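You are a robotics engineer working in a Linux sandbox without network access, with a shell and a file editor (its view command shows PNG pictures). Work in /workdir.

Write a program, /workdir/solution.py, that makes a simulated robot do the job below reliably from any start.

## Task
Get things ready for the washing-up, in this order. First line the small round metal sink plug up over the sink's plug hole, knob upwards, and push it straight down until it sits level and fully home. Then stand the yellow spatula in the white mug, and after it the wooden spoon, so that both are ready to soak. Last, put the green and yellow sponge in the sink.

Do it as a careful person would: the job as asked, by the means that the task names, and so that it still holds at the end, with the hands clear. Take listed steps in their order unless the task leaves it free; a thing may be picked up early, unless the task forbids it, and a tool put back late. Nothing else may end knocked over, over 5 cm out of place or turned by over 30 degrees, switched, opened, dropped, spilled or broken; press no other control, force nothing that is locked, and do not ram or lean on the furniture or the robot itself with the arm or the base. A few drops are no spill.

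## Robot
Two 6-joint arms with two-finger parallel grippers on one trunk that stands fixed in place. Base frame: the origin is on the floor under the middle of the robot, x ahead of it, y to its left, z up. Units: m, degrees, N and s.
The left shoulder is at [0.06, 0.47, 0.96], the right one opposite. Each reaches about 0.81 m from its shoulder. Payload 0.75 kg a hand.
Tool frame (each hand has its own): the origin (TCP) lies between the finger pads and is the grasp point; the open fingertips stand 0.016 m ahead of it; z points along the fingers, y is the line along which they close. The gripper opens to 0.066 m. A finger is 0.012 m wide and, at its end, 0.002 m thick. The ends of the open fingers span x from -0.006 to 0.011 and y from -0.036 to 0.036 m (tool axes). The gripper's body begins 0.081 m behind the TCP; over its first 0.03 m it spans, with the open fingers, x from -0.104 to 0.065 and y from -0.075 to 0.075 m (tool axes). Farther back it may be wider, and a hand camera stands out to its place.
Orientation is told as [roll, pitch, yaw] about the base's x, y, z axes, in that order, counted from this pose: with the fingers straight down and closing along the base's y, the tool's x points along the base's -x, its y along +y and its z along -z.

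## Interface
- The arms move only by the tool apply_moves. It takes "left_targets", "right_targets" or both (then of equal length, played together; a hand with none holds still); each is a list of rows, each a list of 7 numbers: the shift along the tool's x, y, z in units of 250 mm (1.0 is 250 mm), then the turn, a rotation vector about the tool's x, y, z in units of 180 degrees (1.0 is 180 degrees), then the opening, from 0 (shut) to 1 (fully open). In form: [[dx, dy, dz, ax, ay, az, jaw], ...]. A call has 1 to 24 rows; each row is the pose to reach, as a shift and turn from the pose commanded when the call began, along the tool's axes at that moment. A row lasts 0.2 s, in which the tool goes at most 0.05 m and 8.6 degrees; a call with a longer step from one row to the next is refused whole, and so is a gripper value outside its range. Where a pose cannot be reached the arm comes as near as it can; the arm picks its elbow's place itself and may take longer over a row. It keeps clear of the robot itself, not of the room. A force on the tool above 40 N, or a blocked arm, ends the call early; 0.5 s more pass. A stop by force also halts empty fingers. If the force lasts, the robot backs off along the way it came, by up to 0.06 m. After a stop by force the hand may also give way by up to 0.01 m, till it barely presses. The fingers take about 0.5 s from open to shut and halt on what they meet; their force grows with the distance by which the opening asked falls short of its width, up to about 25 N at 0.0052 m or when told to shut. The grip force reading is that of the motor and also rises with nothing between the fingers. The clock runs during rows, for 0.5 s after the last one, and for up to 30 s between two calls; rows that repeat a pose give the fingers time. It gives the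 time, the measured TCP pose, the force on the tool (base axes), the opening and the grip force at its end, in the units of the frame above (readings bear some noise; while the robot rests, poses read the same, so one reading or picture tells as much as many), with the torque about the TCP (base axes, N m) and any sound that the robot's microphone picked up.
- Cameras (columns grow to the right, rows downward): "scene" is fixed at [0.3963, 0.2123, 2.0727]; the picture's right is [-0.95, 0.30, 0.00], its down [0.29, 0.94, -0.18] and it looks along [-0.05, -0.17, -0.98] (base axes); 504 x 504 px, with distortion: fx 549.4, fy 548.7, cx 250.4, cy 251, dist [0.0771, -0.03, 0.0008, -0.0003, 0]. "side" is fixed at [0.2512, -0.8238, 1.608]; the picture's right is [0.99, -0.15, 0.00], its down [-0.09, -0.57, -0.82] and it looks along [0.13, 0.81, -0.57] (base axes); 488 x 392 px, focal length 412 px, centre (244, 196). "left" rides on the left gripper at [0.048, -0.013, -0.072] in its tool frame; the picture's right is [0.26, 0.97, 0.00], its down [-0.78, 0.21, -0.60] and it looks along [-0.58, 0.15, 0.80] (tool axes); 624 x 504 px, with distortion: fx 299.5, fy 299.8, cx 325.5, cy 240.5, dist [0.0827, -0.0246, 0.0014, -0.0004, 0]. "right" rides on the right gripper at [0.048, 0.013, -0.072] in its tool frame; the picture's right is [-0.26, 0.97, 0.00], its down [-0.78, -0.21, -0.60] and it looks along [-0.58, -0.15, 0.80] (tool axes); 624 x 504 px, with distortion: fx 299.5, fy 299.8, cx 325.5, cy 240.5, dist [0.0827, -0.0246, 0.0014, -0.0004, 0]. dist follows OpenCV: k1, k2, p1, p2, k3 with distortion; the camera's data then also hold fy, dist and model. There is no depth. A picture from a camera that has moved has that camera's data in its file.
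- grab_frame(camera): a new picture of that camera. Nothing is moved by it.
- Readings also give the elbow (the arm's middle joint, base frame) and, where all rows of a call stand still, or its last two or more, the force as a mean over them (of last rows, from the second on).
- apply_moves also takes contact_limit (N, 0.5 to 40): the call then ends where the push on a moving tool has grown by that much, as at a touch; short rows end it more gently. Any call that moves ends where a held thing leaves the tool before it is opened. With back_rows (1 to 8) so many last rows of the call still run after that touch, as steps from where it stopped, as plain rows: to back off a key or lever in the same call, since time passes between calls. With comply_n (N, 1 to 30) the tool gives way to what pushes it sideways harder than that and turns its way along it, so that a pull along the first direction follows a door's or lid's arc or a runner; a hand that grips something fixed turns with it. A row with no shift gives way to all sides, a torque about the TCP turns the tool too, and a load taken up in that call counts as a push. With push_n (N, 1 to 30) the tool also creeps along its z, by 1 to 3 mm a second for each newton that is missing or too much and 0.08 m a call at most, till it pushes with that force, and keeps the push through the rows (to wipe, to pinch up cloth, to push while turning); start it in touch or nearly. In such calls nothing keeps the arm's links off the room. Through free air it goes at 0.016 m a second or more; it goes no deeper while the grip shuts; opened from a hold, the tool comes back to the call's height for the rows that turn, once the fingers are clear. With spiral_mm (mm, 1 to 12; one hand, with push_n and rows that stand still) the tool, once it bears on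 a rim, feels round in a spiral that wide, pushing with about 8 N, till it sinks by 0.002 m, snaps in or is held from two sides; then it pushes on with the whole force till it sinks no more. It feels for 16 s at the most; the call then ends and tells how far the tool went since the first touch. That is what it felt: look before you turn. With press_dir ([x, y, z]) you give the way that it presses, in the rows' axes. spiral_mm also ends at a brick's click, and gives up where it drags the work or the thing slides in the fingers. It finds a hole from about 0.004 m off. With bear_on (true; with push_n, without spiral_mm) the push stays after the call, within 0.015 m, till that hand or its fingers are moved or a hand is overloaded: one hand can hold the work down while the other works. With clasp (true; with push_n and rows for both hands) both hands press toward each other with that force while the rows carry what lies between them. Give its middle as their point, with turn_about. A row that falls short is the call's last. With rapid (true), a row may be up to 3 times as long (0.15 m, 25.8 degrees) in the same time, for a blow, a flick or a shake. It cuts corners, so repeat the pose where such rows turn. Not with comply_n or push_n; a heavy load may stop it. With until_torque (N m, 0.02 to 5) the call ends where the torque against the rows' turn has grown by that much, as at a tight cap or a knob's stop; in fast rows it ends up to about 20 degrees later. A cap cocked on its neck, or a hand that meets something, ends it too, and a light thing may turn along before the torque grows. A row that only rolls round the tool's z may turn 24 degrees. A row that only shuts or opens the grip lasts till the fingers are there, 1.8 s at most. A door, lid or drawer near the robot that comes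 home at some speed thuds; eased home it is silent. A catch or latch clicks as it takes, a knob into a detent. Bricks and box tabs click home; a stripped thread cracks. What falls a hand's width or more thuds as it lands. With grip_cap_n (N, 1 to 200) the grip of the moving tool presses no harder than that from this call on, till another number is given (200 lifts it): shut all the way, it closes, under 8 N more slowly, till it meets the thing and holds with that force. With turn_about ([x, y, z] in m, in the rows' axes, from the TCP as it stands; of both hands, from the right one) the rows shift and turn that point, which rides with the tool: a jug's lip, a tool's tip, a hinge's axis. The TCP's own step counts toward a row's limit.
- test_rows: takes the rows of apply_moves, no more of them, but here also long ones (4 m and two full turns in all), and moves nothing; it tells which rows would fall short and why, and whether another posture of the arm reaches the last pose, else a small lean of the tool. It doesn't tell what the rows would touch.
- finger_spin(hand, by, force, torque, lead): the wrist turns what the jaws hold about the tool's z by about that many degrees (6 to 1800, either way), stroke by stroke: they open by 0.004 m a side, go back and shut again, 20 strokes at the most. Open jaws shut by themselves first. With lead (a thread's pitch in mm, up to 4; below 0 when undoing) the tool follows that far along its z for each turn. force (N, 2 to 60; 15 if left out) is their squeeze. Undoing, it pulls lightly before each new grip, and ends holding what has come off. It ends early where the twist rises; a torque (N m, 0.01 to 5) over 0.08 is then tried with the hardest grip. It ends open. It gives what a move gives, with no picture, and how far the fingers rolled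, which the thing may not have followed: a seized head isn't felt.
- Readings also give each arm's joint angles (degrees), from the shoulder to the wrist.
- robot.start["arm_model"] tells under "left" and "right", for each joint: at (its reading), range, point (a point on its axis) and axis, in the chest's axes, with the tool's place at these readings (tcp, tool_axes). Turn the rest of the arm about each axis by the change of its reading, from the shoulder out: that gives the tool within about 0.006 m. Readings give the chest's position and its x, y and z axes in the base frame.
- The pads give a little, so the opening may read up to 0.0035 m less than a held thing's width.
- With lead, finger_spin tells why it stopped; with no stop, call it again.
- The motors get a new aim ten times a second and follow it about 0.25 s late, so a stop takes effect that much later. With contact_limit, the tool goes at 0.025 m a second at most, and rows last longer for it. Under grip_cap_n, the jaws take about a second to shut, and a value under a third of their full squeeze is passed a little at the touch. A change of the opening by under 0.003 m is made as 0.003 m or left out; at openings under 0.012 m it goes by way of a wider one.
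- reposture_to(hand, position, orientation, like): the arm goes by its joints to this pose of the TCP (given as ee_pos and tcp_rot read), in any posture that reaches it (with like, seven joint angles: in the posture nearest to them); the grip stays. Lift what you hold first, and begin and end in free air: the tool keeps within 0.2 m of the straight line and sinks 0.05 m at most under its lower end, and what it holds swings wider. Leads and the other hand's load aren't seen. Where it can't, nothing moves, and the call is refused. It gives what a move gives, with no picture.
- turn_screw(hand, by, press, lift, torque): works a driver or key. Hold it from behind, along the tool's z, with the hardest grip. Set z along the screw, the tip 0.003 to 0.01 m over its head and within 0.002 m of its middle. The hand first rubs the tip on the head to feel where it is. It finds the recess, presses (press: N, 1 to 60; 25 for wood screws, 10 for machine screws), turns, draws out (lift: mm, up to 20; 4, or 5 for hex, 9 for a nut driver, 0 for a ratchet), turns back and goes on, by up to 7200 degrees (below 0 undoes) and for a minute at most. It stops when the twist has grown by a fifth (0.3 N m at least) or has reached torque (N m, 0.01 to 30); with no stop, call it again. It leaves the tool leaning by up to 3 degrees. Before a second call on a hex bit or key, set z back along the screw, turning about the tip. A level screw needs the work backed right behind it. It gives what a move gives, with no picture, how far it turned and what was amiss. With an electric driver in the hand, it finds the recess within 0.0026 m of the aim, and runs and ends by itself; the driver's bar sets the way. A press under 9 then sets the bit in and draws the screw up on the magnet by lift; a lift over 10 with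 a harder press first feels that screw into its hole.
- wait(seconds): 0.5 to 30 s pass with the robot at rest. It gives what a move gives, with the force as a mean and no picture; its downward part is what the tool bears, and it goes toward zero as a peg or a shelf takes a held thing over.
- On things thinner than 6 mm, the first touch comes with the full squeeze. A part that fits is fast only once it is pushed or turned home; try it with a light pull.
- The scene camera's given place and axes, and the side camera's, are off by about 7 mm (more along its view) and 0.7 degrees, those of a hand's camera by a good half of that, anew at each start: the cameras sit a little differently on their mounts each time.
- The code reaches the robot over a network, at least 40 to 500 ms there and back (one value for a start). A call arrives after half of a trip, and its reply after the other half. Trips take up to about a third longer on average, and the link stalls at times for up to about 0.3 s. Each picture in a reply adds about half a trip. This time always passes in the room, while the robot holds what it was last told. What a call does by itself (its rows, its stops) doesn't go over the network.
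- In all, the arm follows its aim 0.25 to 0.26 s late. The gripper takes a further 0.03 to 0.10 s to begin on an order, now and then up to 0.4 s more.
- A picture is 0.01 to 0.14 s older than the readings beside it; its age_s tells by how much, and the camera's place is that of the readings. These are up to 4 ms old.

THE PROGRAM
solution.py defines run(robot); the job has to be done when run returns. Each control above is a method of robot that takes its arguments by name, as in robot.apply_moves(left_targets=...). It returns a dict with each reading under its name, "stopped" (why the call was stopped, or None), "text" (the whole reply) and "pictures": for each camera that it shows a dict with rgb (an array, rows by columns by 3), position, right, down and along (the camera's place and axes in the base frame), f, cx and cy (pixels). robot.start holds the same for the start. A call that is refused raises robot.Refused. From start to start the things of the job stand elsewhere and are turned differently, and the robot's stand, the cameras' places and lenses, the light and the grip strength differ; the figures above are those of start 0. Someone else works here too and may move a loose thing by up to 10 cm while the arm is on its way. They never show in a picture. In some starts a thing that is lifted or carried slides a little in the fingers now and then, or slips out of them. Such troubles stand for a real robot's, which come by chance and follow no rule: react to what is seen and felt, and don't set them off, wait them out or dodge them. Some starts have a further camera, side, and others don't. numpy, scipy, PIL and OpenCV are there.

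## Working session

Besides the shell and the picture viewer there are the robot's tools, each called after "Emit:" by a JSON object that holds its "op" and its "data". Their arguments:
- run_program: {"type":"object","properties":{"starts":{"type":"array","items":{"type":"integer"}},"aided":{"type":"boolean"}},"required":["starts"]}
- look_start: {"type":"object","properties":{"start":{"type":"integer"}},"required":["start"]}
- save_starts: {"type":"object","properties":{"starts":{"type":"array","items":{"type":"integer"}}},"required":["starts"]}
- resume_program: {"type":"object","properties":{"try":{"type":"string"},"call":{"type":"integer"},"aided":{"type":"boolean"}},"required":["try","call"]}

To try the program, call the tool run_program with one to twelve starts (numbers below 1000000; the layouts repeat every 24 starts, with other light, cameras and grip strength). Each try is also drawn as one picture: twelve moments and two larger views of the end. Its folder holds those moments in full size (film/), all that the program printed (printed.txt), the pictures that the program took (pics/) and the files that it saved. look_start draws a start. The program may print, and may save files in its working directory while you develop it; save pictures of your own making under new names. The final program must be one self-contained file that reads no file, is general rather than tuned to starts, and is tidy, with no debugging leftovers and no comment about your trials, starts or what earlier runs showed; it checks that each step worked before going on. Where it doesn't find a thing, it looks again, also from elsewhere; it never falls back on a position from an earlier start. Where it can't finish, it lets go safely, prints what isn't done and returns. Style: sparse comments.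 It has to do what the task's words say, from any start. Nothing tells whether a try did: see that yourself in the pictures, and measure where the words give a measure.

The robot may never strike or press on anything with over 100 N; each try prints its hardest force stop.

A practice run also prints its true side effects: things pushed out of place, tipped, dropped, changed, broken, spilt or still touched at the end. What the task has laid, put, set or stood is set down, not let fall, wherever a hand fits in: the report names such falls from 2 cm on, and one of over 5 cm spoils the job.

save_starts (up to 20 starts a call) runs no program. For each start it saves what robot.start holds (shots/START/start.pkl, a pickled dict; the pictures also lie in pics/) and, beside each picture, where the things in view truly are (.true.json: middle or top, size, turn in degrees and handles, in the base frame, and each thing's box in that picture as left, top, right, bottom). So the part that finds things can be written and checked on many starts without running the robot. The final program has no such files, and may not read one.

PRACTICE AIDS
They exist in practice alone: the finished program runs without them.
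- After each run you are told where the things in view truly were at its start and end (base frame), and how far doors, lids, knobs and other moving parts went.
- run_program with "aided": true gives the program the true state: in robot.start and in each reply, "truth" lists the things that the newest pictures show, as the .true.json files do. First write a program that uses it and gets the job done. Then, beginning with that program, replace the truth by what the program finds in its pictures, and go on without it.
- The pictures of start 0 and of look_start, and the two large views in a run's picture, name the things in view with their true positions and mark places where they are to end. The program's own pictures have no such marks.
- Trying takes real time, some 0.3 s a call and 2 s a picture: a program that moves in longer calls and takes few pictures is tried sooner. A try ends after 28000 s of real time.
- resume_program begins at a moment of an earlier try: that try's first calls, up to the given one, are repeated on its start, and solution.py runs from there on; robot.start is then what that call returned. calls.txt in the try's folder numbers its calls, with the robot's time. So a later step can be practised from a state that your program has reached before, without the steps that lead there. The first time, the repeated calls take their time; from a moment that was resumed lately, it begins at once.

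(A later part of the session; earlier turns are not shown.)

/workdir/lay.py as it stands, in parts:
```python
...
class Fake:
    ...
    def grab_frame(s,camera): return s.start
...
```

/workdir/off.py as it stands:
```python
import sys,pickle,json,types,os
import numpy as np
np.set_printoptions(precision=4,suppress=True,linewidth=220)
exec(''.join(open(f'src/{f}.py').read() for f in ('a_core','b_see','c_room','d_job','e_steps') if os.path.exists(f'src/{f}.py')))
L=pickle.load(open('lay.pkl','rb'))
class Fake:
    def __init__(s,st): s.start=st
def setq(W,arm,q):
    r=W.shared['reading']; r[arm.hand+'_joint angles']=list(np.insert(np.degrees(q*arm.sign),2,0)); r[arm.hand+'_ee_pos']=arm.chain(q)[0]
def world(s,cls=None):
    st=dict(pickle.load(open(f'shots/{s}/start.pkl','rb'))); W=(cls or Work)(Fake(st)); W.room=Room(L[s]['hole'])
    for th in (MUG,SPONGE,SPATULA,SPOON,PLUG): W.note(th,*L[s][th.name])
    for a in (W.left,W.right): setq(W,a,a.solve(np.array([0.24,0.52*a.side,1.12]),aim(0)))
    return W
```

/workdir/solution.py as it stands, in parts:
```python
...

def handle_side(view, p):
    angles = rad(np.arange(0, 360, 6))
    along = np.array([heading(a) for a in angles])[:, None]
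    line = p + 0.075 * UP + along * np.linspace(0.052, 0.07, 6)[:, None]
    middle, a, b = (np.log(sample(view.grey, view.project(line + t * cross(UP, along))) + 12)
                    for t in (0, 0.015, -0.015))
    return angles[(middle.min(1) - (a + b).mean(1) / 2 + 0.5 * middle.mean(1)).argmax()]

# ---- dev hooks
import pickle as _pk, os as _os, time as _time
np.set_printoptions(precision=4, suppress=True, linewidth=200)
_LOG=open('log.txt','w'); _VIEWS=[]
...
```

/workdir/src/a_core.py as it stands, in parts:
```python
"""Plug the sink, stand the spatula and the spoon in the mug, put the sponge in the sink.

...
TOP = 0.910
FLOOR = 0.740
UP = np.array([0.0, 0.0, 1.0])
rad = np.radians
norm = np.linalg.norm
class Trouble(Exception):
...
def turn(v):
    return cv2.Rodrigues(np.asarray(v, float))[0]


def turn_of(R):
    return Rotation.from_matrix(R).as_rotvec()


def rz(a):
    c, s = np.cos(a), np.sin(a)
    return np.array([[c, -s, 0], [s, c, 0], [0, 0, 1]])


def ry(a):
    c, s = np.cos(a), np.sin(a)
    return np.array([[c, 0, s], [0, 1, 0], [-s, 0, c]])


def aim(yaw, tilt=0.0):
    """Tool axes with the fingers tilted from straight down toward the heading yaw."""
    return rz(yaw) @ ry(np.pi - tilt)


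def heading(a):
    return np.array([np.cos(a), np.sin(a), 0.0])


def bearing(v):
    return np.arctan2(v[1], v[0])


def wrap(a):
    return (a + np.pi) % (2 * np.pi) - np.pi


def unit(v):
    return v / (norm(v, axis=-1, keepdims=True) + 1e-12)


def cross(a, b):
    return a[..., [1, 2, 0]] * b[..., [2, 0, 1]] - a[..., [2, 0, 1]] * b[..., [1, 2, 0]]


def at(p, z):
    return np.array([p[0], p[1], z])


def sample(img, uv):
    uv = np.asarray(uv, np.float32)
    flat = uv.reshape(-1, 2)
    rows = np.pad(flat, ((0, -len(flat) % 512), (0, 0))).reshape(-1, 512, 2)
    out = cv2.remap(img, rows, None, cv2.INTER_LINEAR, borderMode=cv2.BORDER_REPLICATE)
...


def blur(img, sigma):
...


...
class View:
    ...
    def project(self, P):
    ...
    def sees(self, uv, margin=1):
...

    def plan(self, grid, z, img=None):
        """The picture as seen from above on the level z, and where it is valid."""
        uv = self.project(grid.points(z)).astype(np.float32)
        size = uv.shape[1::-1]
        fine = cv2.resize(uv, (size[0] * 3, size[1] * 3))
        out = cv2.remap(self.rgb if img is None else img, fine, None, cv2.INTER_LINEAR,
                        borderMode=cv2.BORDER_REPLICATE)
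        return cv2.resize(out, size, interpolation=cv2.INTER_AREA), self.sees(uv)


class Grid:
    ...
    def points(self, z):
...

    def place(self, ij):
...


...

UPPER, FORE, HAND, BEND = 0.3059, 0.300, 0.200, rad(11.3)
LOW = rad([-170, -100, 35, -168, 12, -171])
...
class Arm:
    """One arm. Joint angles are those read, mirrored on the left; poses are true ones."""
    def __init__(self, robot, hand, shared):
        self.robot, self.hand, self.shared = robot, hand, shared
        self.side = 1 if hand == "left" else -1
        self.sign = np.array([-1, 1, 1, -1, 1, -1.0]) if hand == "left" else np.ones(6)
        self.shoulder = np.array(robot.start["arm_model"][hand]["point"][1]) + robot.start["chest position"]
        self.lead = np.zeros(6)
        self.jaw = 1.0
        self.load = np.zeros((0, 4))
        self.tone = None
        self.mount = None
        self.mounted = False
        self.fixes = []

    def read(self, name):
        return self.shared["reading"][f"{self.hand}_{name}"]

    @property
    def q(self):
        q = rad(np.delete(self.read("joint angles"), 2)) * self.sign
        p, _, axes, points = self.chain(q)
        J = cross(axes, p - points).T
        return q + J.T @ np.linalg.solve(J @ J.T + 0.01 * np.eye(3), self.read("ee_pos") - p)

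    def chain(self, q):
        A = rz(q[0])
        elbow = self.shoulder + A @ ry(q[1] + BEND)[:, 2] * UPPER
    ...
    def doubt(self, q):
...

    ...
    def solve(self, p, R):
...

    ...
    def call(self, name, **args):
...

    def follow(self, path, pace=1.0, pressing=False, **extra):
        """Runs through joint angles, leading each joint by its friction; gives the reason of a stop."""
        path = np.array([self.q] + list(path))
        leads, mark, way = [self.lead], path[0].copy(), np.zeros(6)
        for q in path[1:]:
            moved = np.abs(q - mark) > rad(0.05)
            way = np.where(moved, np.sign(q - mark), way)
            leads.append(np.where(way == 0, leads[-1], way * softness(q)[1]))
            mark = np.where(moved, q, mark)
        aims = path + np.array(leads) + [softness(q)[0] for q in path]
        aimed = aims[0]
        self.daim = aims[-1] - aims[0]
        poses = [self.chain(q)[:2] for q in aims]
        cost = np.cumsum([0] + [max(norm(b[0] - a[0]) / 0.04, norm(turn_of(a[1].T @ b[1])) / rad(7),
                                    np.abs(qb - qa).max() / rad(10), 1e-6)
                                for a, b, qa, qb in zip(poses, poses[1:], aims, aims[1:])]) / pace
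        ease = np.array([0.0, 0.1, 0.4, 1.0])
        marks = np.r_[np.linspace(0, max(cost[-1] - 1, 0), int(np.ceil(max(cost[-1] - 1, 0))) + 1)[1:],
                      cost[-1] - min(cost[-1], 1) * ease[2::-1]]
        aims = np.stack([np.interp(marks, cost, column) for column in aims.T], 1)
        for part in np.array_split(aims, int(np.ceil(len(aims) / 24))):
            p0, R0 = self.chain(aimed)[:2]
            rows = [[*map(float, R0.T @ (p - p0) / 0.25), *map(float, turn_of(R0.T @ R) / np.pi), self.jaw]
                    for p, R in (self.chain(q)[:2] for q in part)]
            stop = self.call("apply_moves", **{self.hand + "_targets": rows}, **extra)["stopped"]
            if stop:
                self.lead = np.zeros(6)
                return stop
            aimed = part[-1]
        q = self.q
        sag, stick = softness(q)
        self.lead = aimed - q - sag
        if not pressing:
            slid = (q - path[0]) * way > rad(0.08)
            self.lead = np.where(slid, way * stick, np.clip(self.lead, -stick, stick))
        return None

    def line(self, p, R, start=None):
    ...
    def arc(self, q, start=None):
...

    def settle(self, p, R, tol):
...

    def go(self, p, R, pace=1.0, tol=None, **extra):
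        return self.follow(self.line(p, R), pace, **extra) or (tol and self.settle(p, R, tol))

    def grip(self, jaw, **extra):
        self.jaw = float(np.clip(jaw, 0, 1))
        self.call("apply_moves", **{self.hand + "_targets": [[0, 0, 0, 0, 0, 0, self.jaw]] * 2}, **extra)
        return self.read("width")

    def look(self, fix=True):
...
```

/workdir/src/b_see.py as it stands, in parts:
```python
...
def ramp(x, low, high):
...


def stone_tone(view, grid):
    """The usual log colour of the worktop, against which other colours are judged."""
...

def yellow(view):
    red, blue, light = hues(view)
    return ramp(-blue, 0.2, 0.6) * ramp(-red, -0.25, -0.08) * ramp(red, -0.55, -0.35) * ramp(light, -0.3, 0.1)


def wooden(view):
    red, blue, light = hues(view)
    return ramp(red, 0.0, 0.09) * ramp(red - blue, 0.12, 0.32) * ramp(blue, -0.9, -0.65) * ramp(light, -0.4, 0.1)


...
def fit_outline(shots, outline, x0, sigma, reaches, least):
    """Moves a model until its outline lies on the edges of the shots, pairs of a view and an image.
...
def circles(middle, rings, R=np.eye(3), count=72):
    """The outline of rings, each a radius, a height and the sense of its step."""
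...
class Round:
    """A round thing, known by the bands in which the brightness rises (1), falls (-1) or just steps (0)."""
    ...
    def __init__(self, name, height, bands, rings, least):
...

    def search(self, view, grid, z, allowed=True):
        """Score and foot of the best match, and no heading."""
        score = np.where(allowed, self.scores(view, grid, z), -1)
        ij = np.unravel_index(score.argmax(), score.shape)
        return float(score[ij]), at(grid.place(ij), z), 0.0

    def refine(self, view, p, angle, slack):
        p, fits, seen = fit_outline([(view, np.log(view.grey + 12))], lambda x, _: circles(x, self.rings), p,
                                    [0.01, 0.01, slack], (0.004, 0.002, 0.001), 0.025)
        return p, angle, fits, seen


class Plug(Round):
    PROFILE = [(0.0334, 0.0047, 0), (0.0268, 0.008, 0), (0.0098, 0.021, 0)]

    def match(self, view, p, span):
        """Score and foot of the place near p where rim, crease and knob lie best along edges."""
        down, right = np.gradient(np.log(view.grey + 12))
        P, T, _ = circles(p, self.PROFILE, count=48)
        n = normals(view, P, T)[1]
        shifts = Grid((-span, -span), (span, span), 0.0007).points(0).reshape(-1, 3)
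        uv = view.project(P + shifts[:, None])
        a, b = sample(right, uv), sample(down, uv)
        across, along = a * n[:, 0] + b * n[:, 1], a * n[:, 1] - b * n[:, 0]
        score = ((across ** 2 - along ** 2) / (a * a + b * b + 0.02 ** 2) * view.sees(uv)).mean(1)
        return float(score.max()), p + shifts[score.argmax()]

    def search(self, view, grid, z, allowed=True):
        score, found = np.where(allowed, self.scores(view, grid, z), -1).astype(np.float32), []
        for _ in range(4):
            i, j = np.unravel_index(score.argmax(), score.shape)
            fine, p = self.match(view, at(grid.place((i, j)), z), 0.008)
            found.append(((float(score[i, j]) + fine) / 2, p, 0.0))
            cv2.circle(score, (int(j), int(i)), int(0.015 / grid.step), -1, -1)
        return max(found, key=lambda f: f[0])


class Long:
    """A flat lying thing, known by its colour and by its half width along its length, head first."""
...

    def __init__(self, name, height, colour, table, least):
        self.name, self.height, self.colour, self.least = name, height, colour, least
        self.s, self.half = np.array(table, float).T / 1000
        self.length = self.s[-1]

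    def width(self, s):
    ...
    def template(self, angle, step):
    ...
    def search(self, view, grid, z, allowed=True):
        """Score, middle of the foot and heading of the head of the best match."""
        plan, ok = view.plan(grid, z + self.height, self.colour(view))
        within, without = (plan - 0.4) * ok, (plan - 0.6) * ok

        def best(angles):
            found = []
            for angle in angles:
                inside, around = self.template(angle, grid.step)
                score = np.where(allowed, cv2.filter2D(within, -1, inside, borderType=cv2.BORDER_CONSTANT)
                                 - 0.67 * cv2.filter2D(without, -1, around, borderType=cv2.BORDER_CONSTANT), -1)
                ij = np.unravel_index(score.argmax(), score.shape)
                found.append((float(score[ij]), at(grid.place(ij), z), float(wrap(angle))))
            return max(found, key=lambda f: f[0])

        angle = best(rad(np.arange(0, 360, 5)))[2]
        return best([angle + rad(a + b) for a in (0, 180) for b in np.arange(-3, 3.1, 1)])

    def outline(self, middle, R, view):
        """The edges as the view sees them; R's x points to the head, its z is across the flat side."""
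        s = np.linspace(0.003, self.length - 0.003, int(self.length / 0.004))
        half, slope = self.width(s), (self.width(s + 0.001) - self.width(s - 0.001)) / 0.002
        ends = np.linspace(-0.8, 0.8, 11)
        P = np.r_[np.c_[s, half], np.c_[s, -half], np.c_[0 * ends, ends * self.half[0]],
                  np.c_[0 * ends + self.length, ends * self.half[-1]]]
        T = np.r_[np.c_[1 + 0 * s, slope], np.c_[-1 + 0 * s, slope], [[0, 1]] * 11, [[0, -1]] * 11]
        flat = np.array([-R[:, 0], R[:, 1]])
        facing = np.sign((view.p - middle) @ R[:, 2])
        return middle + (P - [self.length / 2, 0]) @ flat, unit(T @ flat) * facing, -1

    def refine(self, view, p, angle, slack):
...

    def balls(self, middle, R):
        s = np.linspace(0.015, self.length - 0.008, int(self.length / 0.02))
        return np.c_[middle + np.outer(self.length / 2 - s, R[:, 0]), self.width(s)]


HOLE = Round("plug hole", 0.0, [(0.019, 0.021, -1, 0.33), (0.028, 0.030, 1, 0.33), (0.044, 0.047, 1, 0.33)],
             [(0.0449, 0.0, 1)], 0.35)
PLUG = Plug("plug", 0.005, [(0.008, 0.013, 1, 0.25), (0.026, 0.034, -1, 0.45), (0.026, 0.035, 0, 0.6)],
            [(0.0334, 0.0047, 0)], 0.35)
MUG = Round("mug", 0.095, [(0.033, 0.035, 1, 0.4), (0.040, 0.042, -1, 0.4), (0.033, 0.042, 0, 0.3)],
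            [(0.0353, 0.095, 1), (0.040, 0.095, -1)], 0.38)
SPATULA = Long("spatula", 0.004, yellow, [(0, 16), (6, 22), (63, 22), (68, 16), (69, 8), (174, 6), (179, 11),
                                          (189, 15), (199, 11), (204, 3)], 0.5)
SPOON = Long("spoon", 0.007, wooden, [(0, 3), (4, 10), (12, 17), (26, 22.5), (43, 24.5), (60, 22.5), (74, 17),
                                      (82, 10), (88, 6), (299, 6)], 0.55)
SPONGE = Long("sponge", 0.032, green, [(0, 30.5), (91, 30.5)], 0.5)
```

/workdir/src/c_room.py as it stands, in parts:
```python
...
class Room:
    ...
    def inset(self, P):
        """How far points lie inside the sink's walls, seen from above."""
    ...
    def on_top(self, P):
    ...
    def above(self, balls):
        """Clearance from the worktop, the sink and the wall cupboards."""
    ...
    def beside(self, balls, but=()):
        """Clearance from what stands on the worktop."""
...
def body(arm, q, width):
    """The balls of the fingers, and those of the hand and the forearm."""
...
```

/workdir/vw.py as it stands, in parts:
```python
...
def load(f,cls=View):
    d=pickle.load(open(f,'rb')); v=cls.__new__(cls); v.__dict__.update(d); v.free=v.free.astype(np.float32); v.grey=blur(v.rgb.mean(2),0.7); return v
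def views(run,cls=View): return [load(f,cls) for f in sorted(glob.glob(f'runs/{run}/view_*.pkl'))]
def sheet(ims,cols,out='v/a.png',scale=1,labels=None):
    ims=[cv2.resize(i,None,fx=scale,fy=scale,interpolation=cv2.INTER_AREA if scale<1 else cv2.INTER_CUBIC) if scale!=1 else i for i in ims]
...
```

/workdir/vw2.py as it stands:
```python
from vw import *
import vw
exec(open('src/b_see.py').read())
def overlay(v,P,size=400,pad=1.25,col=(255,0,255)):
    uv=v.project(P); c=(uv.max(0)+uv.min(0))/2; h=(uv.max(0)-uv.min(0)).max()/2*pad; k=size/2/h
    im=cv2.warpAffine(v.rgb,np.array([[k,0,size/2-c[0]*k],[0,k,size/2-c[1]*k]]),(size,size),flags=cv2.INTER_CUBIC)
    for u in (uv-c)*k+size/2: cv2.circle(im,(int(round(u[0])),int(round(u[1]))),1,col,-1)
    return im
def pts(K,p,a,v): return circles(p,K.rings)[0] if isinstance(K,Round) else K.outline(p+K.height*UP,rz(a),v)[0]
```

View /workdir/v/a.png

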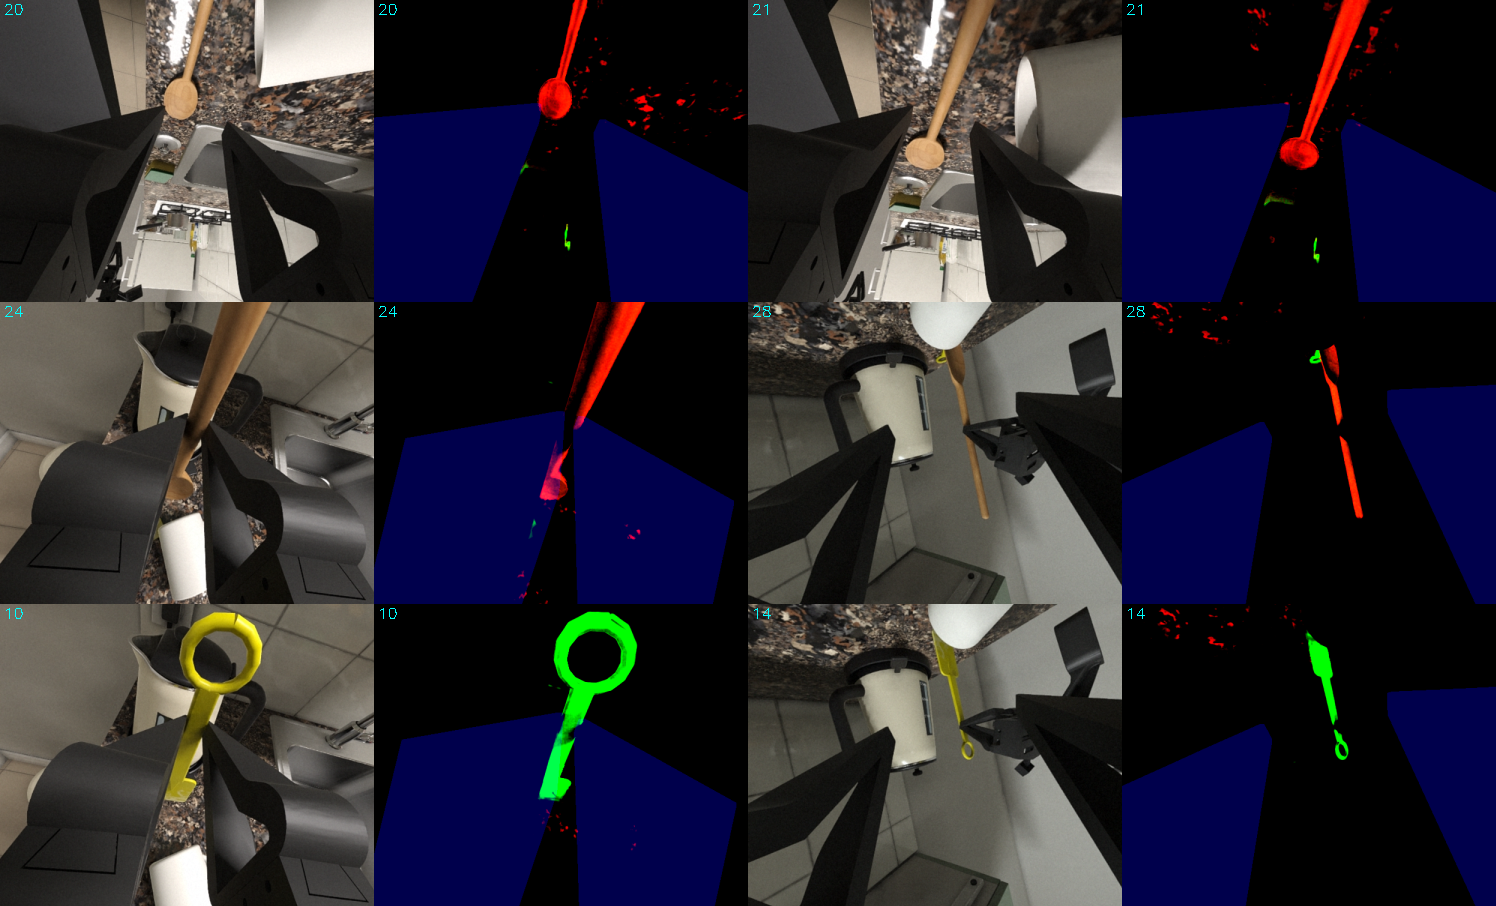

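```bash
cd /workdir; cp -r src src_bak1; python3 - <<'E'
import re
p='src/b_see.py'; s=open(p).read()
a=s.index('    def outline(self, middle, R, view):'); b=s.index('    def refine(self, view, p, angle, slack):\n        x, fits')
s=s[:a]+'''    def axis(self, middle, R, s):
        return middle + np.multiply.outer(self.length / 2 - s, R[:, 0])

    def outline(self, middle, R, view):
        """The edges as the view sees them; R's x points to the head, its z is across the flat side."""
        _, y, z = unit(cross(view.p - middle, R[:, 0])) @ R

        def side(s):
            a, b = self.width(s), np.full(len(s), self.thick)
            return np.c_[0 * a, a * a * y, b * b * z] @ R.T / np.hypot(a * y, b * z)[:, None]

        s = np.linspace(0.003, self.length - 0.003, int(self.length / 0.004))
        slope, ends = (side(s + 0.001) - side(s - 0.001)) / 0.002, np.array([0, self.length])
        caps = self.axis(middle, R, ends)[:, None] + side(ends)[:, None] * np.linspace(-0.8, 0.8, 11)[:, None]
        P = np.r_[self.axis(middle, R, s) + side(s), self.axis(middle, R, s) - side(s), caps[0], caps[1]]
        T = np.r_[slope - R[:, 0], slope + R[:, 0], np.repeat(side(ends) * [[1], [-1]], 11, 0)]
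        return P, unit(T), -1

'''+s[b:]
s=s.replace('''    def __init__(self, name, height, colour, table, least):
        self.name, self.height, self.colour, self.least = name, height, colour, least
''','''    def __init__(self, name, height, thick, colour, table, least):
        self.name, self.height, self.thick, self.colour, self.least = name, height, thick, colour, least
''')
s=s.replace('''        return np.c_[middle + np.outer(self.length / 2 - s, R[:, 0]), self.width(s)]
''','''        return np.c_[self.axis(middle, R, s), self.width(s)]

    def in_air(self, view, middle, R, pivot):
        """Middle, axes and score of the thing where it may have slid and swung about the pivot."""
        img = self.colour(view, 0.8)

        def moved(x):
            E = turn(R @ x[3:])
            return pivot + E @ (middle + R @ x[:3] - pivot), E @ R

        soft, s = blur(img, 1.5), np.arange(-0.03, self.length + 0.03, 0.004)
        weight = np.where((s > 0) & (s < self.length), 1, -1.5) / (self.length / 0.004)
        slides, depths = np.meshgrid(np.arange(-0.044, 0.045, 0.004), np.arange(-0.009, 0.01, 0.003))
        shifts = np.c_[slides.ravel(), 0 * slides.ravel(), depths.ravel()]
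        best = -1, None
        for swing in rad(np.arange(-45, 45.1, 1.5)):
            p, E = moved(np.r_[0, 0, 0, 0, swing, 0])
            uv = view.project(self.axis(p, E, s) + (shifts @ E.T)[:, None])
            score = ((sample(soft, uv) - 0.3) * view.sees(uv)) @ weight - 0.6 * norm(shifts, axis=1)
            best = max(best, (score.max(), np.r_[shifts[score.argmax()], 0, swing, 0]), key=lambda b: b[0])
        x, fits, _ = fit_outline([(view, img)], lambda x, v: self.outline(*moved(x), v), best[1] * [1, 1, 0.5, 1, 1, 1],
                                 [0.005, 0.0005, 0.001, 0.03, 0.05, 0.004], (0.006, 0.004, 0.002), 0.08)
        return (*moved(x), fits if best[0] > 0.15 else 0.0)

    def in_mug(self, views, mug):
        """Middle, axes and score of the best match among the ways it can stand in the mug."""
        disc = Grid((-0.032, -0.032), (0.033, 0.033), 0.004).points(0).reshape(-1, 3)
        disc = disc[norm(disc, axis=1) < 0.033]
        tips = np.repeat(at(mug, BOTTOM) + disc, len(disc), 0)
        ups = unit(np.tile(at(mug, RIM) + disc, (len(disc), 1)) - tips)
        P = tips[:, None] + ups[:, None] * np.linspace(0.11, self.length - 0.03, 10)[:, None]
        total, count = 0, 0
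        for view in views:
            uv = view.project(P)
            seen, img = view.sees(uv), self.colour(view, 0.8)
            total += (sample(np.minimum(1, 1.3 * blur(img, 1.0)), uv) * seen).sum(1)
            count += seen.sum(1)
        score = total / np.maximum(count, 8 * len(views))
        k = score.argmax()
        z = unit(cross(cross(UP, ups[k] + [1e-6, 0, 0]), ups[k]))
        return tips[k] + ups[k] * self.length / 2, np.c_[-ups[k], cross(ups[k], z), z], float(score[k])
''')
s=s.replace('SPATULA = Long("spatula", 0.004, yellow, [(0, 16), (6, 22), (63, 22), (68, 16), (69, 8), (174, 6), (179, 11),\n                                          (189, 15), (199, 11), (204, 3)], 0.5)',
 'SPATULA = Long("spatula", 0.0035, 0.0025, yellow, [(0, 16), (6, 22), (63, 22), (68, 16), (69, 8), (174, 6),\n                                                   (179, 11), (189, 15), (199, 11), (204, 3)], 0.5)')
s=s.replace('SPOON = Long("spoon", 0.007, wooden, [(0, 3), (4, 10), (12, 17), (26, 22.5), (43, 24.5), (60, 22.5), (74, 17),\n                                      (82, 10), (88, 6), (299, 6)], 0.55)',
 'SPOON = Long("spoon", 0.007, 0.0055, wooden, [(0, 3), (4, 10), (12, 17), (26, 22.5), (43, 24.5), (60, 22.5),\n                                              (74, 17), (82, 10), (88, 6), (299, 6)], 0.55)')
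s=s.replace('Long("sponge", 0.032, green,','Long("sponge", 0.032, 0.0005, green,')
s=s.replace('def yellow(view):','def yellow(view, shade=0.0):').replace('ramp(red, -0.55, -0.35) * ramp(light, -0.3, 0.1)','ramp(red, -0.55, -0.35) * ramp(light + shade, -0.3, 0.1)')
s=s.replace('def wooden(view):','def wooden(view, shade=0.0):').replace('''    return ramp(red, 0.0, 0.09) * ramp(red - blue, 0.12, 0.32) * ramp(blue, -0.9, -0.65) * ramp(light, -0.4, 0.1)''','''    return (ramp(red, 0.0, 0.09) * ramp(red - blue, 0.12, 0.32) * ramp(blue, -0.9, -0.65)
            * ramp(light + shade, -0.4, 0.1))''')
open(p,'w').write(s)
p='src/a_core.py'; s=open(p).read()
s=s.replace('FLOOR = 0.740\n','FLOOR = 0.740\nBOTTOM, RIM = TOP + 0.008, TOP + 0.095\n')
open(p,'w').write(s)
E
cat > u3.py <<'E'
from vw2 import *
import time
V=views('010_start2')
Hs={10:(np.array([-0.0331,0,0.0268]),np.array([[-0.9397,0,-0.342],[0,1,0],[0.342,0,-0.9397]])),24:(np.array([-0.0082,0,0.016]),np.array([[-0.9063,0,-0.4226],[0,1,0],[0.4226,0,-0.9063]]))}
ims=[]
for k,l,o,th in ((10,10,12,SPATULA),(10,13,14,SPATULA),(10,15,16,SPATULA),(24,24,26,SPOON),(24,27,28,SPOON),(24,29,30,SPOON)):
    H=Hs[k]; v=V[l]; 
    for sw,sl in ((0,0),(20,0.02),(-25,-0.02)):
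        E=ry(rad(sw)); piv=np.array([0.003,0,0.012]); H2=(piv+E@(H[0]-piv+sl*H[1][:,0]),E@H[1])
        t=time.time(); mid,R,sc=th.in_air(V[o],v.tool_p+v.tool_R@H2[0],v.tool_R@H2[1],v.tool_p+v.tool_R@piv)
        print(o,'%.2f'%sc,H[1].T@(v.tool_R.T@(mid-v.tool_p)-H[0])*1000,np.degrees(turn_of(H[1].T@v.tool_R.T@R)),'%.2fs'%(time.time()-t))
    ims.append(overlay(V[o],th.outline(mid,R,V[o])[0],480))
sheet(ims,3)
E
python3 u3.py
```

```text
12 0.61 [ 8.4046 -0.7527 -3.6602] [-3.0247  0.4899 -0.0099] 0.11s
12 0.61 [ 8.359  -0.1446 -3.1899] [-2.7939  0.1081  0.4787] 0.10s
12 0.64 [ 8.6911 -1.3841 -4.1281] [-3.2334  1.0376 -0.7097] 0.10s
14 0.62 [ 6.7257 -0.3017 -2.4769] [-3.6521  1.2418 -0.0341] 0.11s
14 0.62 [ 6.7833  0.4542 -1.7767] [-3.4953  0.9172  0.5581] 0.11s
14 0.66 [ 6.8639 -0.9291 -2.8314] [-4.1157  2.134  -0.9764] 0.12s
16 0.59 [ 6.2412 -0.4696 -2.8972] [-4.5601  0.679   0.0339] 0.11s
16 0.65 [ 6.7275  0.9642 -1.1332] [-4.064   0.5524  0.6547] 0.15s
16 0.46 [-10.502   -0.6576  -2.921 ] [-3.3498  1.4558 -0.6916] 0.11s
26 0.69 [-8.5377 -0.8963 -0.2231] [ 0.7129 -2.1494  0.1697] 0.16s
26 0.69 [-6.8643 -0.8707 -0.3184] [-0.7848 -2.1251  0.3031] 0.17s
26 0.78 [-9.1854 -0.9586  0.0811] [ 4.1906 -2.9675  1.1344] 0.14s
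28 0.72 [-4.7608 -0.2408  1.1484] [-1.4085 -1.6901  0.0146] 0.11s
28 0.71 [-5.0787 -0.1787  1.175 ] [-1.434  -1.8567  0.2554] 0.12s
28 0.71 [-4.5794 -0.3069  1.116 ] [-1.2825 -1.5396 -0.2171] 0.13s
30 0.69 [-5.4419 -0.2904  0.9084] [-0.2829 -1.6801  0.0309] 0.11s
30 0.70 [-5.5475 -0.2769  0.8986] [-0.4401 -1.716   0.1176] 0.11s
30 0.64 [-9.3317 -0.1924  0.845 ] [ 0.3808 -1.7181  0.1372] 0.12s
```

View /workdir/v/a.png

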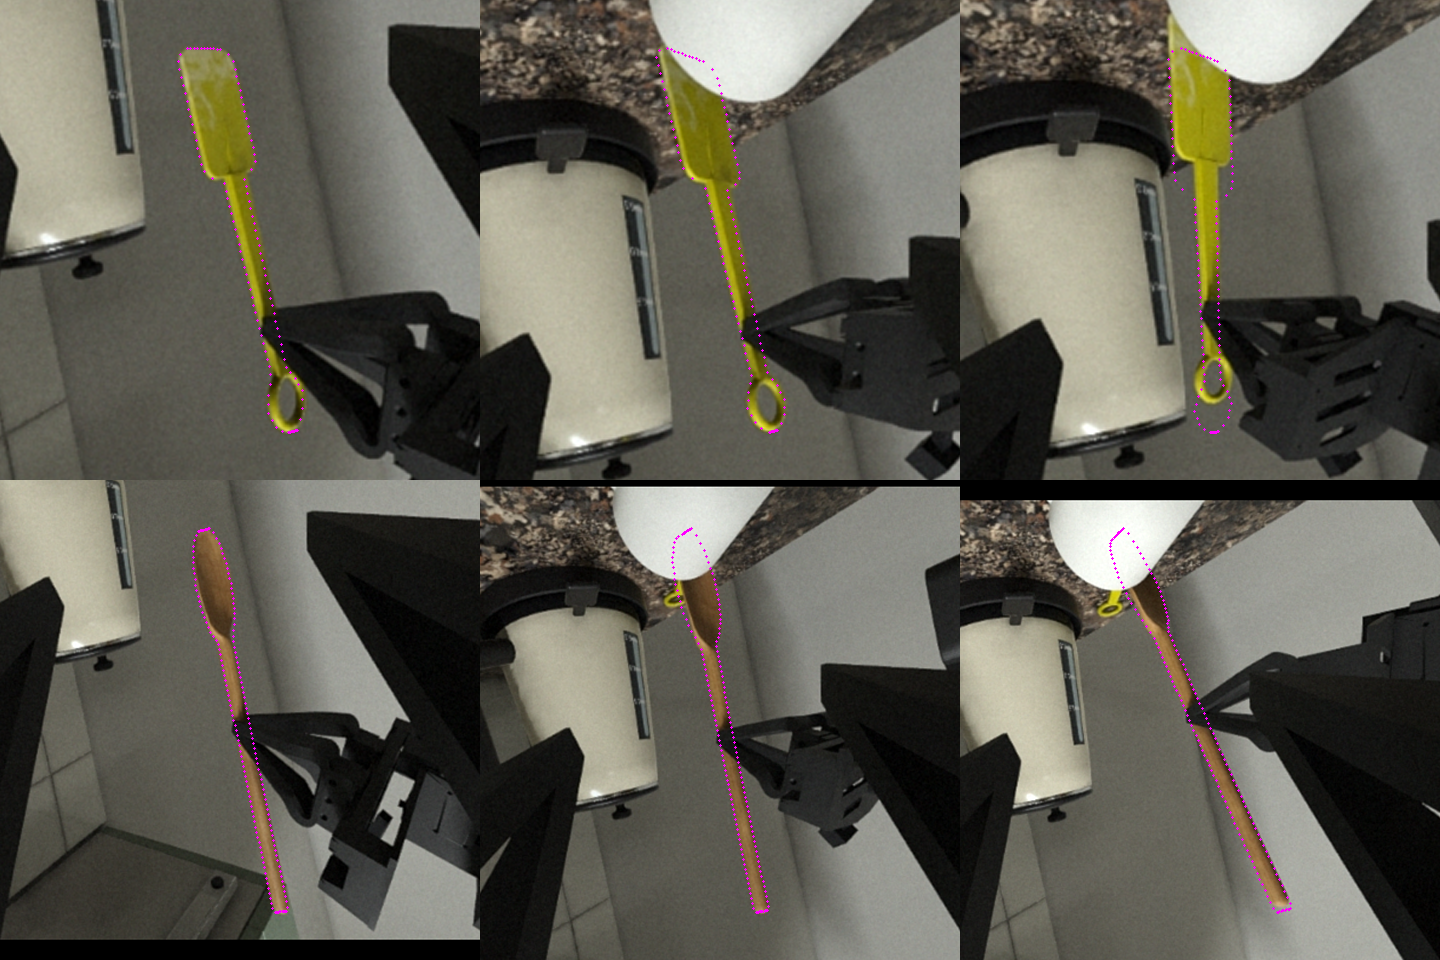

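```bash
cd /workdir; python3 - <<'E'
p='src/b_see.py'; s=open(p).read()
a=s.index('    def outline(self, middle, R, view):'); b=s.index('    def refine(self, view, p, angle, slack):\n        x, fits')
s=s[:a]+'''    def side(self, middle, R, view, s):
        """From the axis to the edge as the view sees it; R's x points to the head, its z is across the flat."""
        _, y, z = unit(cross(view.p - middle, R[:, 0])) @ R
        a, b = self.width(s), np.full(len(s), self.thick)
        return np.c_[0 * a, a * a * y, b * b * z] @ R.T / np.hypot(a * y, b * z)[:, None]

    def outline(self, middle, R, view):
        s, ends = np.linspace(0.003, self.length - 0.003, int(self.length / 0.004)), np.array([0, self.length])
        axis = self.axis(middle, R, s)
        side, ahead, behind, cap = (self.side(middle, R, view, t) for t in (s, s + 0.001, s - 0.001, ends))
        slope = (ahead - behind) / 0.002
        caps = self.axis(middle, R, ends)[:, None] + cap[:, None] * np.linspace(-0.8, 0.8, 11)[:, None]
        T = np.r_[slope - R[:, 0], slope + R[:, 0], np.repeat(cap * [[1], [-1]], 11, 0)]
        return np.r_[axis + side, axis - side, caps[0], caps[1]], unit(T), -1

'''+s[b:]
a=s.index('        soft, s = blur(img, 1.5)'); b=s.index('    def in_mug')
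s=s[:a]+'''        soft, s = blur(img, 1.0), np.arange(0.002, self.length, 0.004)
        beyond = np.r_[-np.arange(0.004, 0.03, 0.002), self.length + np.arange(0.004, 0.03, 0.002)]
        weight = np.r_[np.ones(2 * len(s)), -np.ones(2 * len(s) + len(beyond))] / (2 * len(s))
        slides, depths = np.meshgrid(np.arange(-0.044, 0.045, 0.004), np.arange(-0.006, 0.007, 0.002))
        shifts = np.c_[slides.ravel(), 0 * slides.ravel(), depths.ravel()]
        found = []
        for swing in rad(np.arange(-45, 45.1, 1.0)):
            p, E = moved(np.r_[0, 0, 0, 0, swing, 0])
            axis, side = self.axis(p, E, s), self.side(p, E, view, s)
            out = side + 0.005 * unit(side)
            P = np.r_[axis + 0.6 * side, axis - 0.6 * side, axis + out, axis - out, self.axis(p, E, beyond)]
            uv = view.project(P + (shifts @ E.T)[:, None])
            score = (sample(soft, uv) * view.sees(uv)) @ weight - 0.6 * norm(shifts, axis=1)
            found.append((float(score.max()), np.r_[shifts[score.argmax()], 0, swing, 0]))
        score, x = max(found, key=lambda f: f[0])
        x = fit_outline([(view, img)], lambda x, v: self.outline(*moved(x), v), x,
                        [0.005, 0.0002, 0.001, 0.03, 0.05, 0.002], (0.004, 0.002), 0.08)[0]
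        return (*moved(x), score)

'''+s[b:]
open(p,'w').write(s)
E
python3 u3.py
```

```text
12 0.79 [ 8.8077 -0.2731 -3.2315] [-2.9815  0.535  -0.0033] 0.22s
12 0.79 [ 8.569   0.1558 -2.9197] [-2.7646  0.155   0.4803] 0.20s
12 0.78 [ 9.0047 -0.968  -3.7853] [-3.3046  1.1225 -0.7358] 0.20s
14 0.77 [ 6.8114 -0.1818 -2.2656] [-3.7394  1.3477 -0.0055] 0.21s
14 0.76 [ 6.739   0.3323 -1.8847] [-3.5157  0.8527  0.6096] 0.21s
14 0.76 [ 6.8255 -0.9669 -2.8448] [-4.0568  2.0742 -0.9125] 0.20s
16 0.73 [ 6.2999 -0.3189 -2.6645] [-4.7064  0.7352  0.0047] 0.20s
16 0.72 [ 6.0896  0.3254 -2.0879] [-4.3439 -0.0134  0.7646] 0.20s
16 0.72 [ 6.5848 -1.1033 -3.4617] [-4.4422  1.7919 -0.9718] 0.20s
26 0.87 [-8.9924 -0.0673  0.464 ] [ 1.506  -2.0885 -0.0076] 0.29s
26 0.85 [-8.8105 -0.0853  0.473 ] [ 1.5911 -1.9117 -0.2861] 0.30s
26 0.86 [-9.2549 -0.2666  0.5992] [ 5.167  -3.0365  1.2346] 0.29s
28 0.78 [-4.6028  0.0595  1.4067] [-1.346  -1.7024  0.0048] 0.26s
28 0.77 [-4.9447  0.0974  1.4041] [-1.4609 -1.8698  0.2604] 0.28s
28 0.77 [-4.392   0.0149  1.41  ] [-1.0599 -1.5582 -0.2257] 0.26s
30 0.74 [-5.2973 -0.0041  1.0944] [-0.2076 -1.6862  0.0074] 0.27s
30 0.73 [-5.3545  0.0065  1.091 ] [-0.3217 -1.7079  0.0638] 0.26s
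30 0.73 [-5.3329 -0.013   1.0963] [-0.0082 -1.694   0.0081] 0.28s
```

```bash
cd /workdir; python3 - <<'E'
p='src/b_see.py'; s=open(p).read()
s=s.replace("        return (*moved(x), score)\n","        return (*moved(x * [1, 0, 1, 0, 1, 0]), score)\n")
s=s.replace('''    def search(self, view, grid, z, allowed=True):
        """Score and foot of the best match, and no heading."""''','''    def search(self, view, grid, z, allowed=True, angle=0.0):
        """Score and foot of the best match; the heading is only passed on."""''')
s=s.replace("        return float(score[ij]), at(grid.place(ij), z), 0.0\n","        return float(score[ij]), at(grid.place(ij), z), angle\n")
s=s.replace('''    def search(self, view, grid, z, allowed=True):
        score, found = np.where''','''    def search(self, view, grid, z, allowed=True, angle=0.0):
        score, found = np.where''')
s=s.replace("found.append(((float(score[i, j]) + fine) / 2, p, 0.0))","found.append(((float(score[i, j]) + fine) / 2, p, angle))")
s=s.replace('''    def search(self, view, grid, z, allowed=True):
        """Score, middle of the foot and heading of the head of the best match."""''','''    def search(self, view, grid, z, allowed=True, angle=None):
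        """Score, middle of the foot and heading of the head of the best match, near the angle if given."""''')
s=s.replace('''            for angle in angles:
                inside, around = self.template(angle, grid.step)''','''            for a in angles:
                inside, around = self.template(a, grid.step)''').replace("float(wrap(angle))))","float(wrap(a))))")
s=s.replace('''        angle = best(rad(np.arange(0, 360, 5)))[2]
''','''        if angle is not None:
            return best(angle + rad(np.arange(-6, 6.1, 1)))
        angle = best(rad(np.arange(0, 360, 5)))[2]
''')
s=s.replace('''        return p, angle, fits, seen


class Plug''','''        return p, angle, fits, seen


class Plug''')
s=s.replace('''    def balls(self, middle, R):
        s = np.linspace(0.015, self.length - 0.008, int(self.length / 0.02))
        return np.c_[self.axis(middle, R, s), self.width(s)]
''','''    def balls(self, middle, R):
        s = np.linspace(0.6 * self.half.max(), self.length - max(0.008, 0.6 * self.half[-1]), int(self.length / 0.02))
        return np.c_[self.axis(middle, R, s), self.width(s)]
''')
s=s.replace('''    def match(self, view, p, span):''','''    def balls(self, foot, R):
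        return np.array([[*(foot + R @ (0.026 * heading(a) + 0.008 * UP)), 0.008] for a in rad(np.arange(0, 360, 45))])

    def match(self, view, p, span):''')
open(p,'w').write(s)

p='src/a_core.py'; s=open(p).read()
s=s.replace('''        self.load = np.zeros((0, 4))
''','''        self.thing = self.held = self.taken = None
''')
s=s.replace('''    @property
    def q(self):''','''    def holds(self):
        if self.read("width") < 0.004 or self.jaw > 0:
            self.thing = None
        return self.thing is not None

    def load(self, q):
        if self.thing is None:
            return np.zeros((0, 4))
        p, R = self.pose(q)
        return self.thing.balls(p + R @ self.held[0], R @ self.held[1])

    @property
    def q(self):''')
s=s.replace("    def follow(self, path, pace=1.0, pressing=False, **extra):","    def follow(self, path, pace=1.0):")
s=s.replace('''**{self.hand + "_targets": rows}, **extra)["stopped"]''','''**{self.hand + "_targets": rows})["stopped"]''')
s=s.replace('''        self.lead = aimed - q - sag
        if not pressing:
            slid = (q - path[0]) * way > rad(0.08)
            self.lead = np.where(slid, way * stick, np.clip(self.lead, -stick, stick))
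        return None
''','''        slid = (q - path[0]) * way > rad(0.08)
        self.lead = np.where(slid, way * stick, np.clip(aimed - q - sag, -stick, stick))
        return None
''')
s=s.replace('''    def go(self, p, R, pace=1.0, tol=None, **extra):
        return self.follow(self.line(p, R), pace, **extra) or (tol and self.settle(p, R, tol))

    def grip(self, jaw, **extra):
        self.jaw = float(np.clip(jaw, 0, 1))
        self.call("apply_moves", **{self.hand + "_targets": [[0, 0, 0, 0, 0, 0, self.jaw]] * 2}, **extra)
        return self.read("width")
''','''    def go(self, p, R, pace=1.0, tol=None):
        return self.follow(self.line(p, R), pace) or (tol and self.settle(p, R, tol))

    def shift(self, step, pace=1.0):
        p, R = self.pose()
        return self.go(p + step, R, pace)

    def nudge(self, step, shares):
        """Moves the aim alone, to press on something or to ease off."""
        row = self.pose()[1].T @ step / 0.25
        rows = [[*map(float, row * share), 0, 0, 0, self.jaw] for share in shares]
        return self.call("apply_moves", **{self.hand + "_targets": rows})["stopped"]

    def grip(self, width):
        self.jaw = float(np.clip(width / OPEN, 0, 1))
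        self.nudge(np.zeros(3), (1, 1))
        self.holds()
        return self.read("width")
''')
s=s.replace("UPPER, FORE, HAND, BEND =","OPEN = 0.066\nUPPER, FORE, HAND, BEND =")
s=s.replace('''    def plan(self, grid, z, img=None):''','''    def hide(self, P):
        cv2.fillConvexPoly(self.free, cv2.convexHull(np.round(self.project(P)).astype(np.int32)), 0)

    def plan(self, grid, z, img=None):''')
s=s.replace("        self.daim = aims[-1] - aims[0]\n","")
open(p,'w').write(s)
E
cat > src/d_job.py <<'E'


# ---------------------------------------------------------------- looking and moving about

class Work:
    """Looking for things and moving among them."""

    def __init__(self, robot):
        self.robot = robot
        self.shared = {"reading": robot.start}
        self.left, self.right = Arm(robot, "left", self.shared), Arm(robot, "right", self.shared)
        self.places = {}
        self.room = None
        self.tone = None

    def other(self, arm):
        return self.right if arm is self.left else self.left

    def gauge(self, arm, but=(), coming=()):
        """A function that gives the clearance of the arm and its load, also from the other's coming postures."""
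        width, other = arm.read("width"), self.other(arm)
        others = np.vstack([np.vstack(body(other, q, other.read("width")) + (other.load(q),))
                            for q in (other.q, *coming)])

        def clearance(q):
            balls = np.vstack(body(arm, q, width) + (arm.load(q),))
            apart = (norm(balls[:, None, :3] - others[:, :3], axis=-1) - balls[:, 3:] - others[:, 3]).min()
            return min(self.room.above(balls), self.room.beside(balls, but), apart - 0.02)

        return clearance

    def route(self, arm, p, R):
        """The way to a pose with the most room, and by how much it falls short of enough."""
        clearance = self.gauge(arm)
        q0, q1 = arm.q, arm.solve(p, R)
        p0, R0 = arm.pose(q0)
        enough = 0.03 if arm.fixes else 0.055
        ends = clearance(q0) - 0.003, clearance(q1) - 0.003
        best = None, -1.0
        for rise, fall, draw in sorted(product((0, 0.06, 0.13, 0.21), (0, 0.06, 0.13, 0.21), (0, 0.6)), key=sum):
            a, b = (P + h * (UP - draw * unit(at(P - arm.shoulder, 0))) for P, h in ((p0, rise), (p, fall)))
            path = [q0] + (arm.line(a, R0, (p0, R0)) if rise else [])
            path += arm.arc(arm.solve(b, R), path[-1]) + (arm.line(p, R, (b, R)) if fall else [])
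            if (min(map(arm.spare, path)) < min(0, arm.spare(q0)) - 0.01
                    or np.abs(np.diff(path, axis=0)).max() > rad(25)):
                continue
            gone = np.cumsum(np.r_[0, norm(np.diff([arm.chain(q)[0] for q in path], axis=0), axis=1)])
            need = np.minimum(enough, np.minimum(ends[0] + 0.25 * gone, ends[1] + 0.25 * (gone[-1] - gone)))
            margin = 0.0
            for q, n in zip(path, need):
                margin = min(margin, clearance(q) - n)
                if margin < best[1]:
                    break
            if margin > best[1]:
                best = path[1:], margin
            if margin >= 0:
                break
        return best

    def travel(self, arm, p, R, tol=None):
        """Goes to a pose round what stands in the way; ends early if the load is lost."""
        laden = arm.holds()
        for _ in range(3):
            path, margin = self.route(arm, p, R)
            if margin < -0.02:
                break
            stop = arm.follow(path) or (tol and arm.settle(p, R, tol))
            if not stop or laden != arm.holds():
                return
        raise Trouble("no clear way for the " + arm.hand + " arm")

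    def park(self, arm):
        p, R = np.array([0.24, 0.52 * arm.side, 1.12]), aim(0)
        if norm(arm.pose()[0] - p) < 0.03:
            return
        if self.room:
            self.travel(arm, p, R)
        else:
            arm.follow(arm.arc(arm.solve(p, R)))

    def vantages(self, arm, target, turns, tilts, distances, off=22, coming=()):
        """Free poses from which the hand's camera has the target so many degrees off the fingers' direction."""
        clearance = self.gauge(arm, coming=coming)
        for distance, tilt, yaw in product(distances, tilts, turns):
            R = aim(bearing(target - arm.shoulder) + rad(yaw), rad(tilt))
            p = target - R @ (distance * ry(rad(-off))[:, 2] + [0.048, 0, -0.072])
            q = arm.solve(p, R)
            if arm.spare(q) > 0.1 and clearance(q) > (0.03 if arm.fixes else 0.06):
                yield p, R, q

    def overview(self):
        view = View(self.robot.grab_frame(camera="scene")["pictures"]["scene"])
        view.tone = self.tone
        for arm in (self.left, self.right):
            for ball in np.vstack(body(arm, arm.q, arm.read("width"))):
                u, v = view.project(ball[:3])
                cv2.circle(view.free, (int(u), int(v)), int(ball[3] * view.K[0, 0] / norm(ball[:3] - view.p)), 0, -1)
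        return view

    def stone(self):
        return Grid(self.room.hole + [-0.33, 0.21, 0], self.room.hole + [0.1, 0.6, 0], 0.002)

    def look(self, arm, fix=True):
        view = arm.look(fix)
        if arm.tone is None:
            arm.tone = stone_tone(view, self.stone())
        view.tone = self.tone if arm.tone is None else arm.tone
        return view

    def begin(self):
        for arm in (self.left, self.right):
            self.park(arm)
        for _ in range(3):
            self.left.call("wait", seconds=0.5)
            scene = self.shared["scene"] = self.overview()
            score, p, _ = HOLE.search(scene, Grid((0.35, -0.6), (0.9, 0.25), 0.002), FLOOR)
            if score > HOLE.least:
                break
        else:
            raise Trouble("the plug hole is not to be seen")
        self.room = Room(HOLE.refine(scene, p, 0, 0.0002)[0])
        self.tone = scene.tone = stone_tone(scene, self.stone())
        for thing in (MUG, SPONGE, SPATULA, SPOON, PLUG):
            self.spot(thing, scene)

    def calibrate(self, arm, count):
        """Learns the errors of the arm's readings from views of the open worktop."""
        target = at(self.room.hole + [-0.24, 0.3 if arm is self.right else 0.42, 0], TOP)
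        tried = []
        for _ in range(count + 3):
            poses = [v for v in self.vantages(arm, target, (0, 35, -35, 70, -70), (15, 0, 30, 45), (0.27, 0.34))
                     if all(norm(v[2] - q) > 0.1 for q in tried)]
            if len(arm.fixes) >= count or not poses:
                break
            p, R, q = max(poses, key=lambda v: arm.doubt(v[2]).trace()) if arm.fixes else poses[0]
            tried.append(q)
            self.travel(arm, p, R)
            self.look(arm)
        if len(arm.fixes) < 2:
            raise Trouble("the " + arm.hand + " camera can't be tied to the scene")

    def note(self, thing, p, angle):
        self.places[thing] = p, angle
        if thing is MUG:
            handle = [[*(p + r * heading(angle))[:2], 0.012, TOP, TOP + 0.085] for r in (0.05, 0.066)]
            posts = [[p[0], p[1], 0.041, TOP, RIM]] + handle
        elif thing is PLUG:
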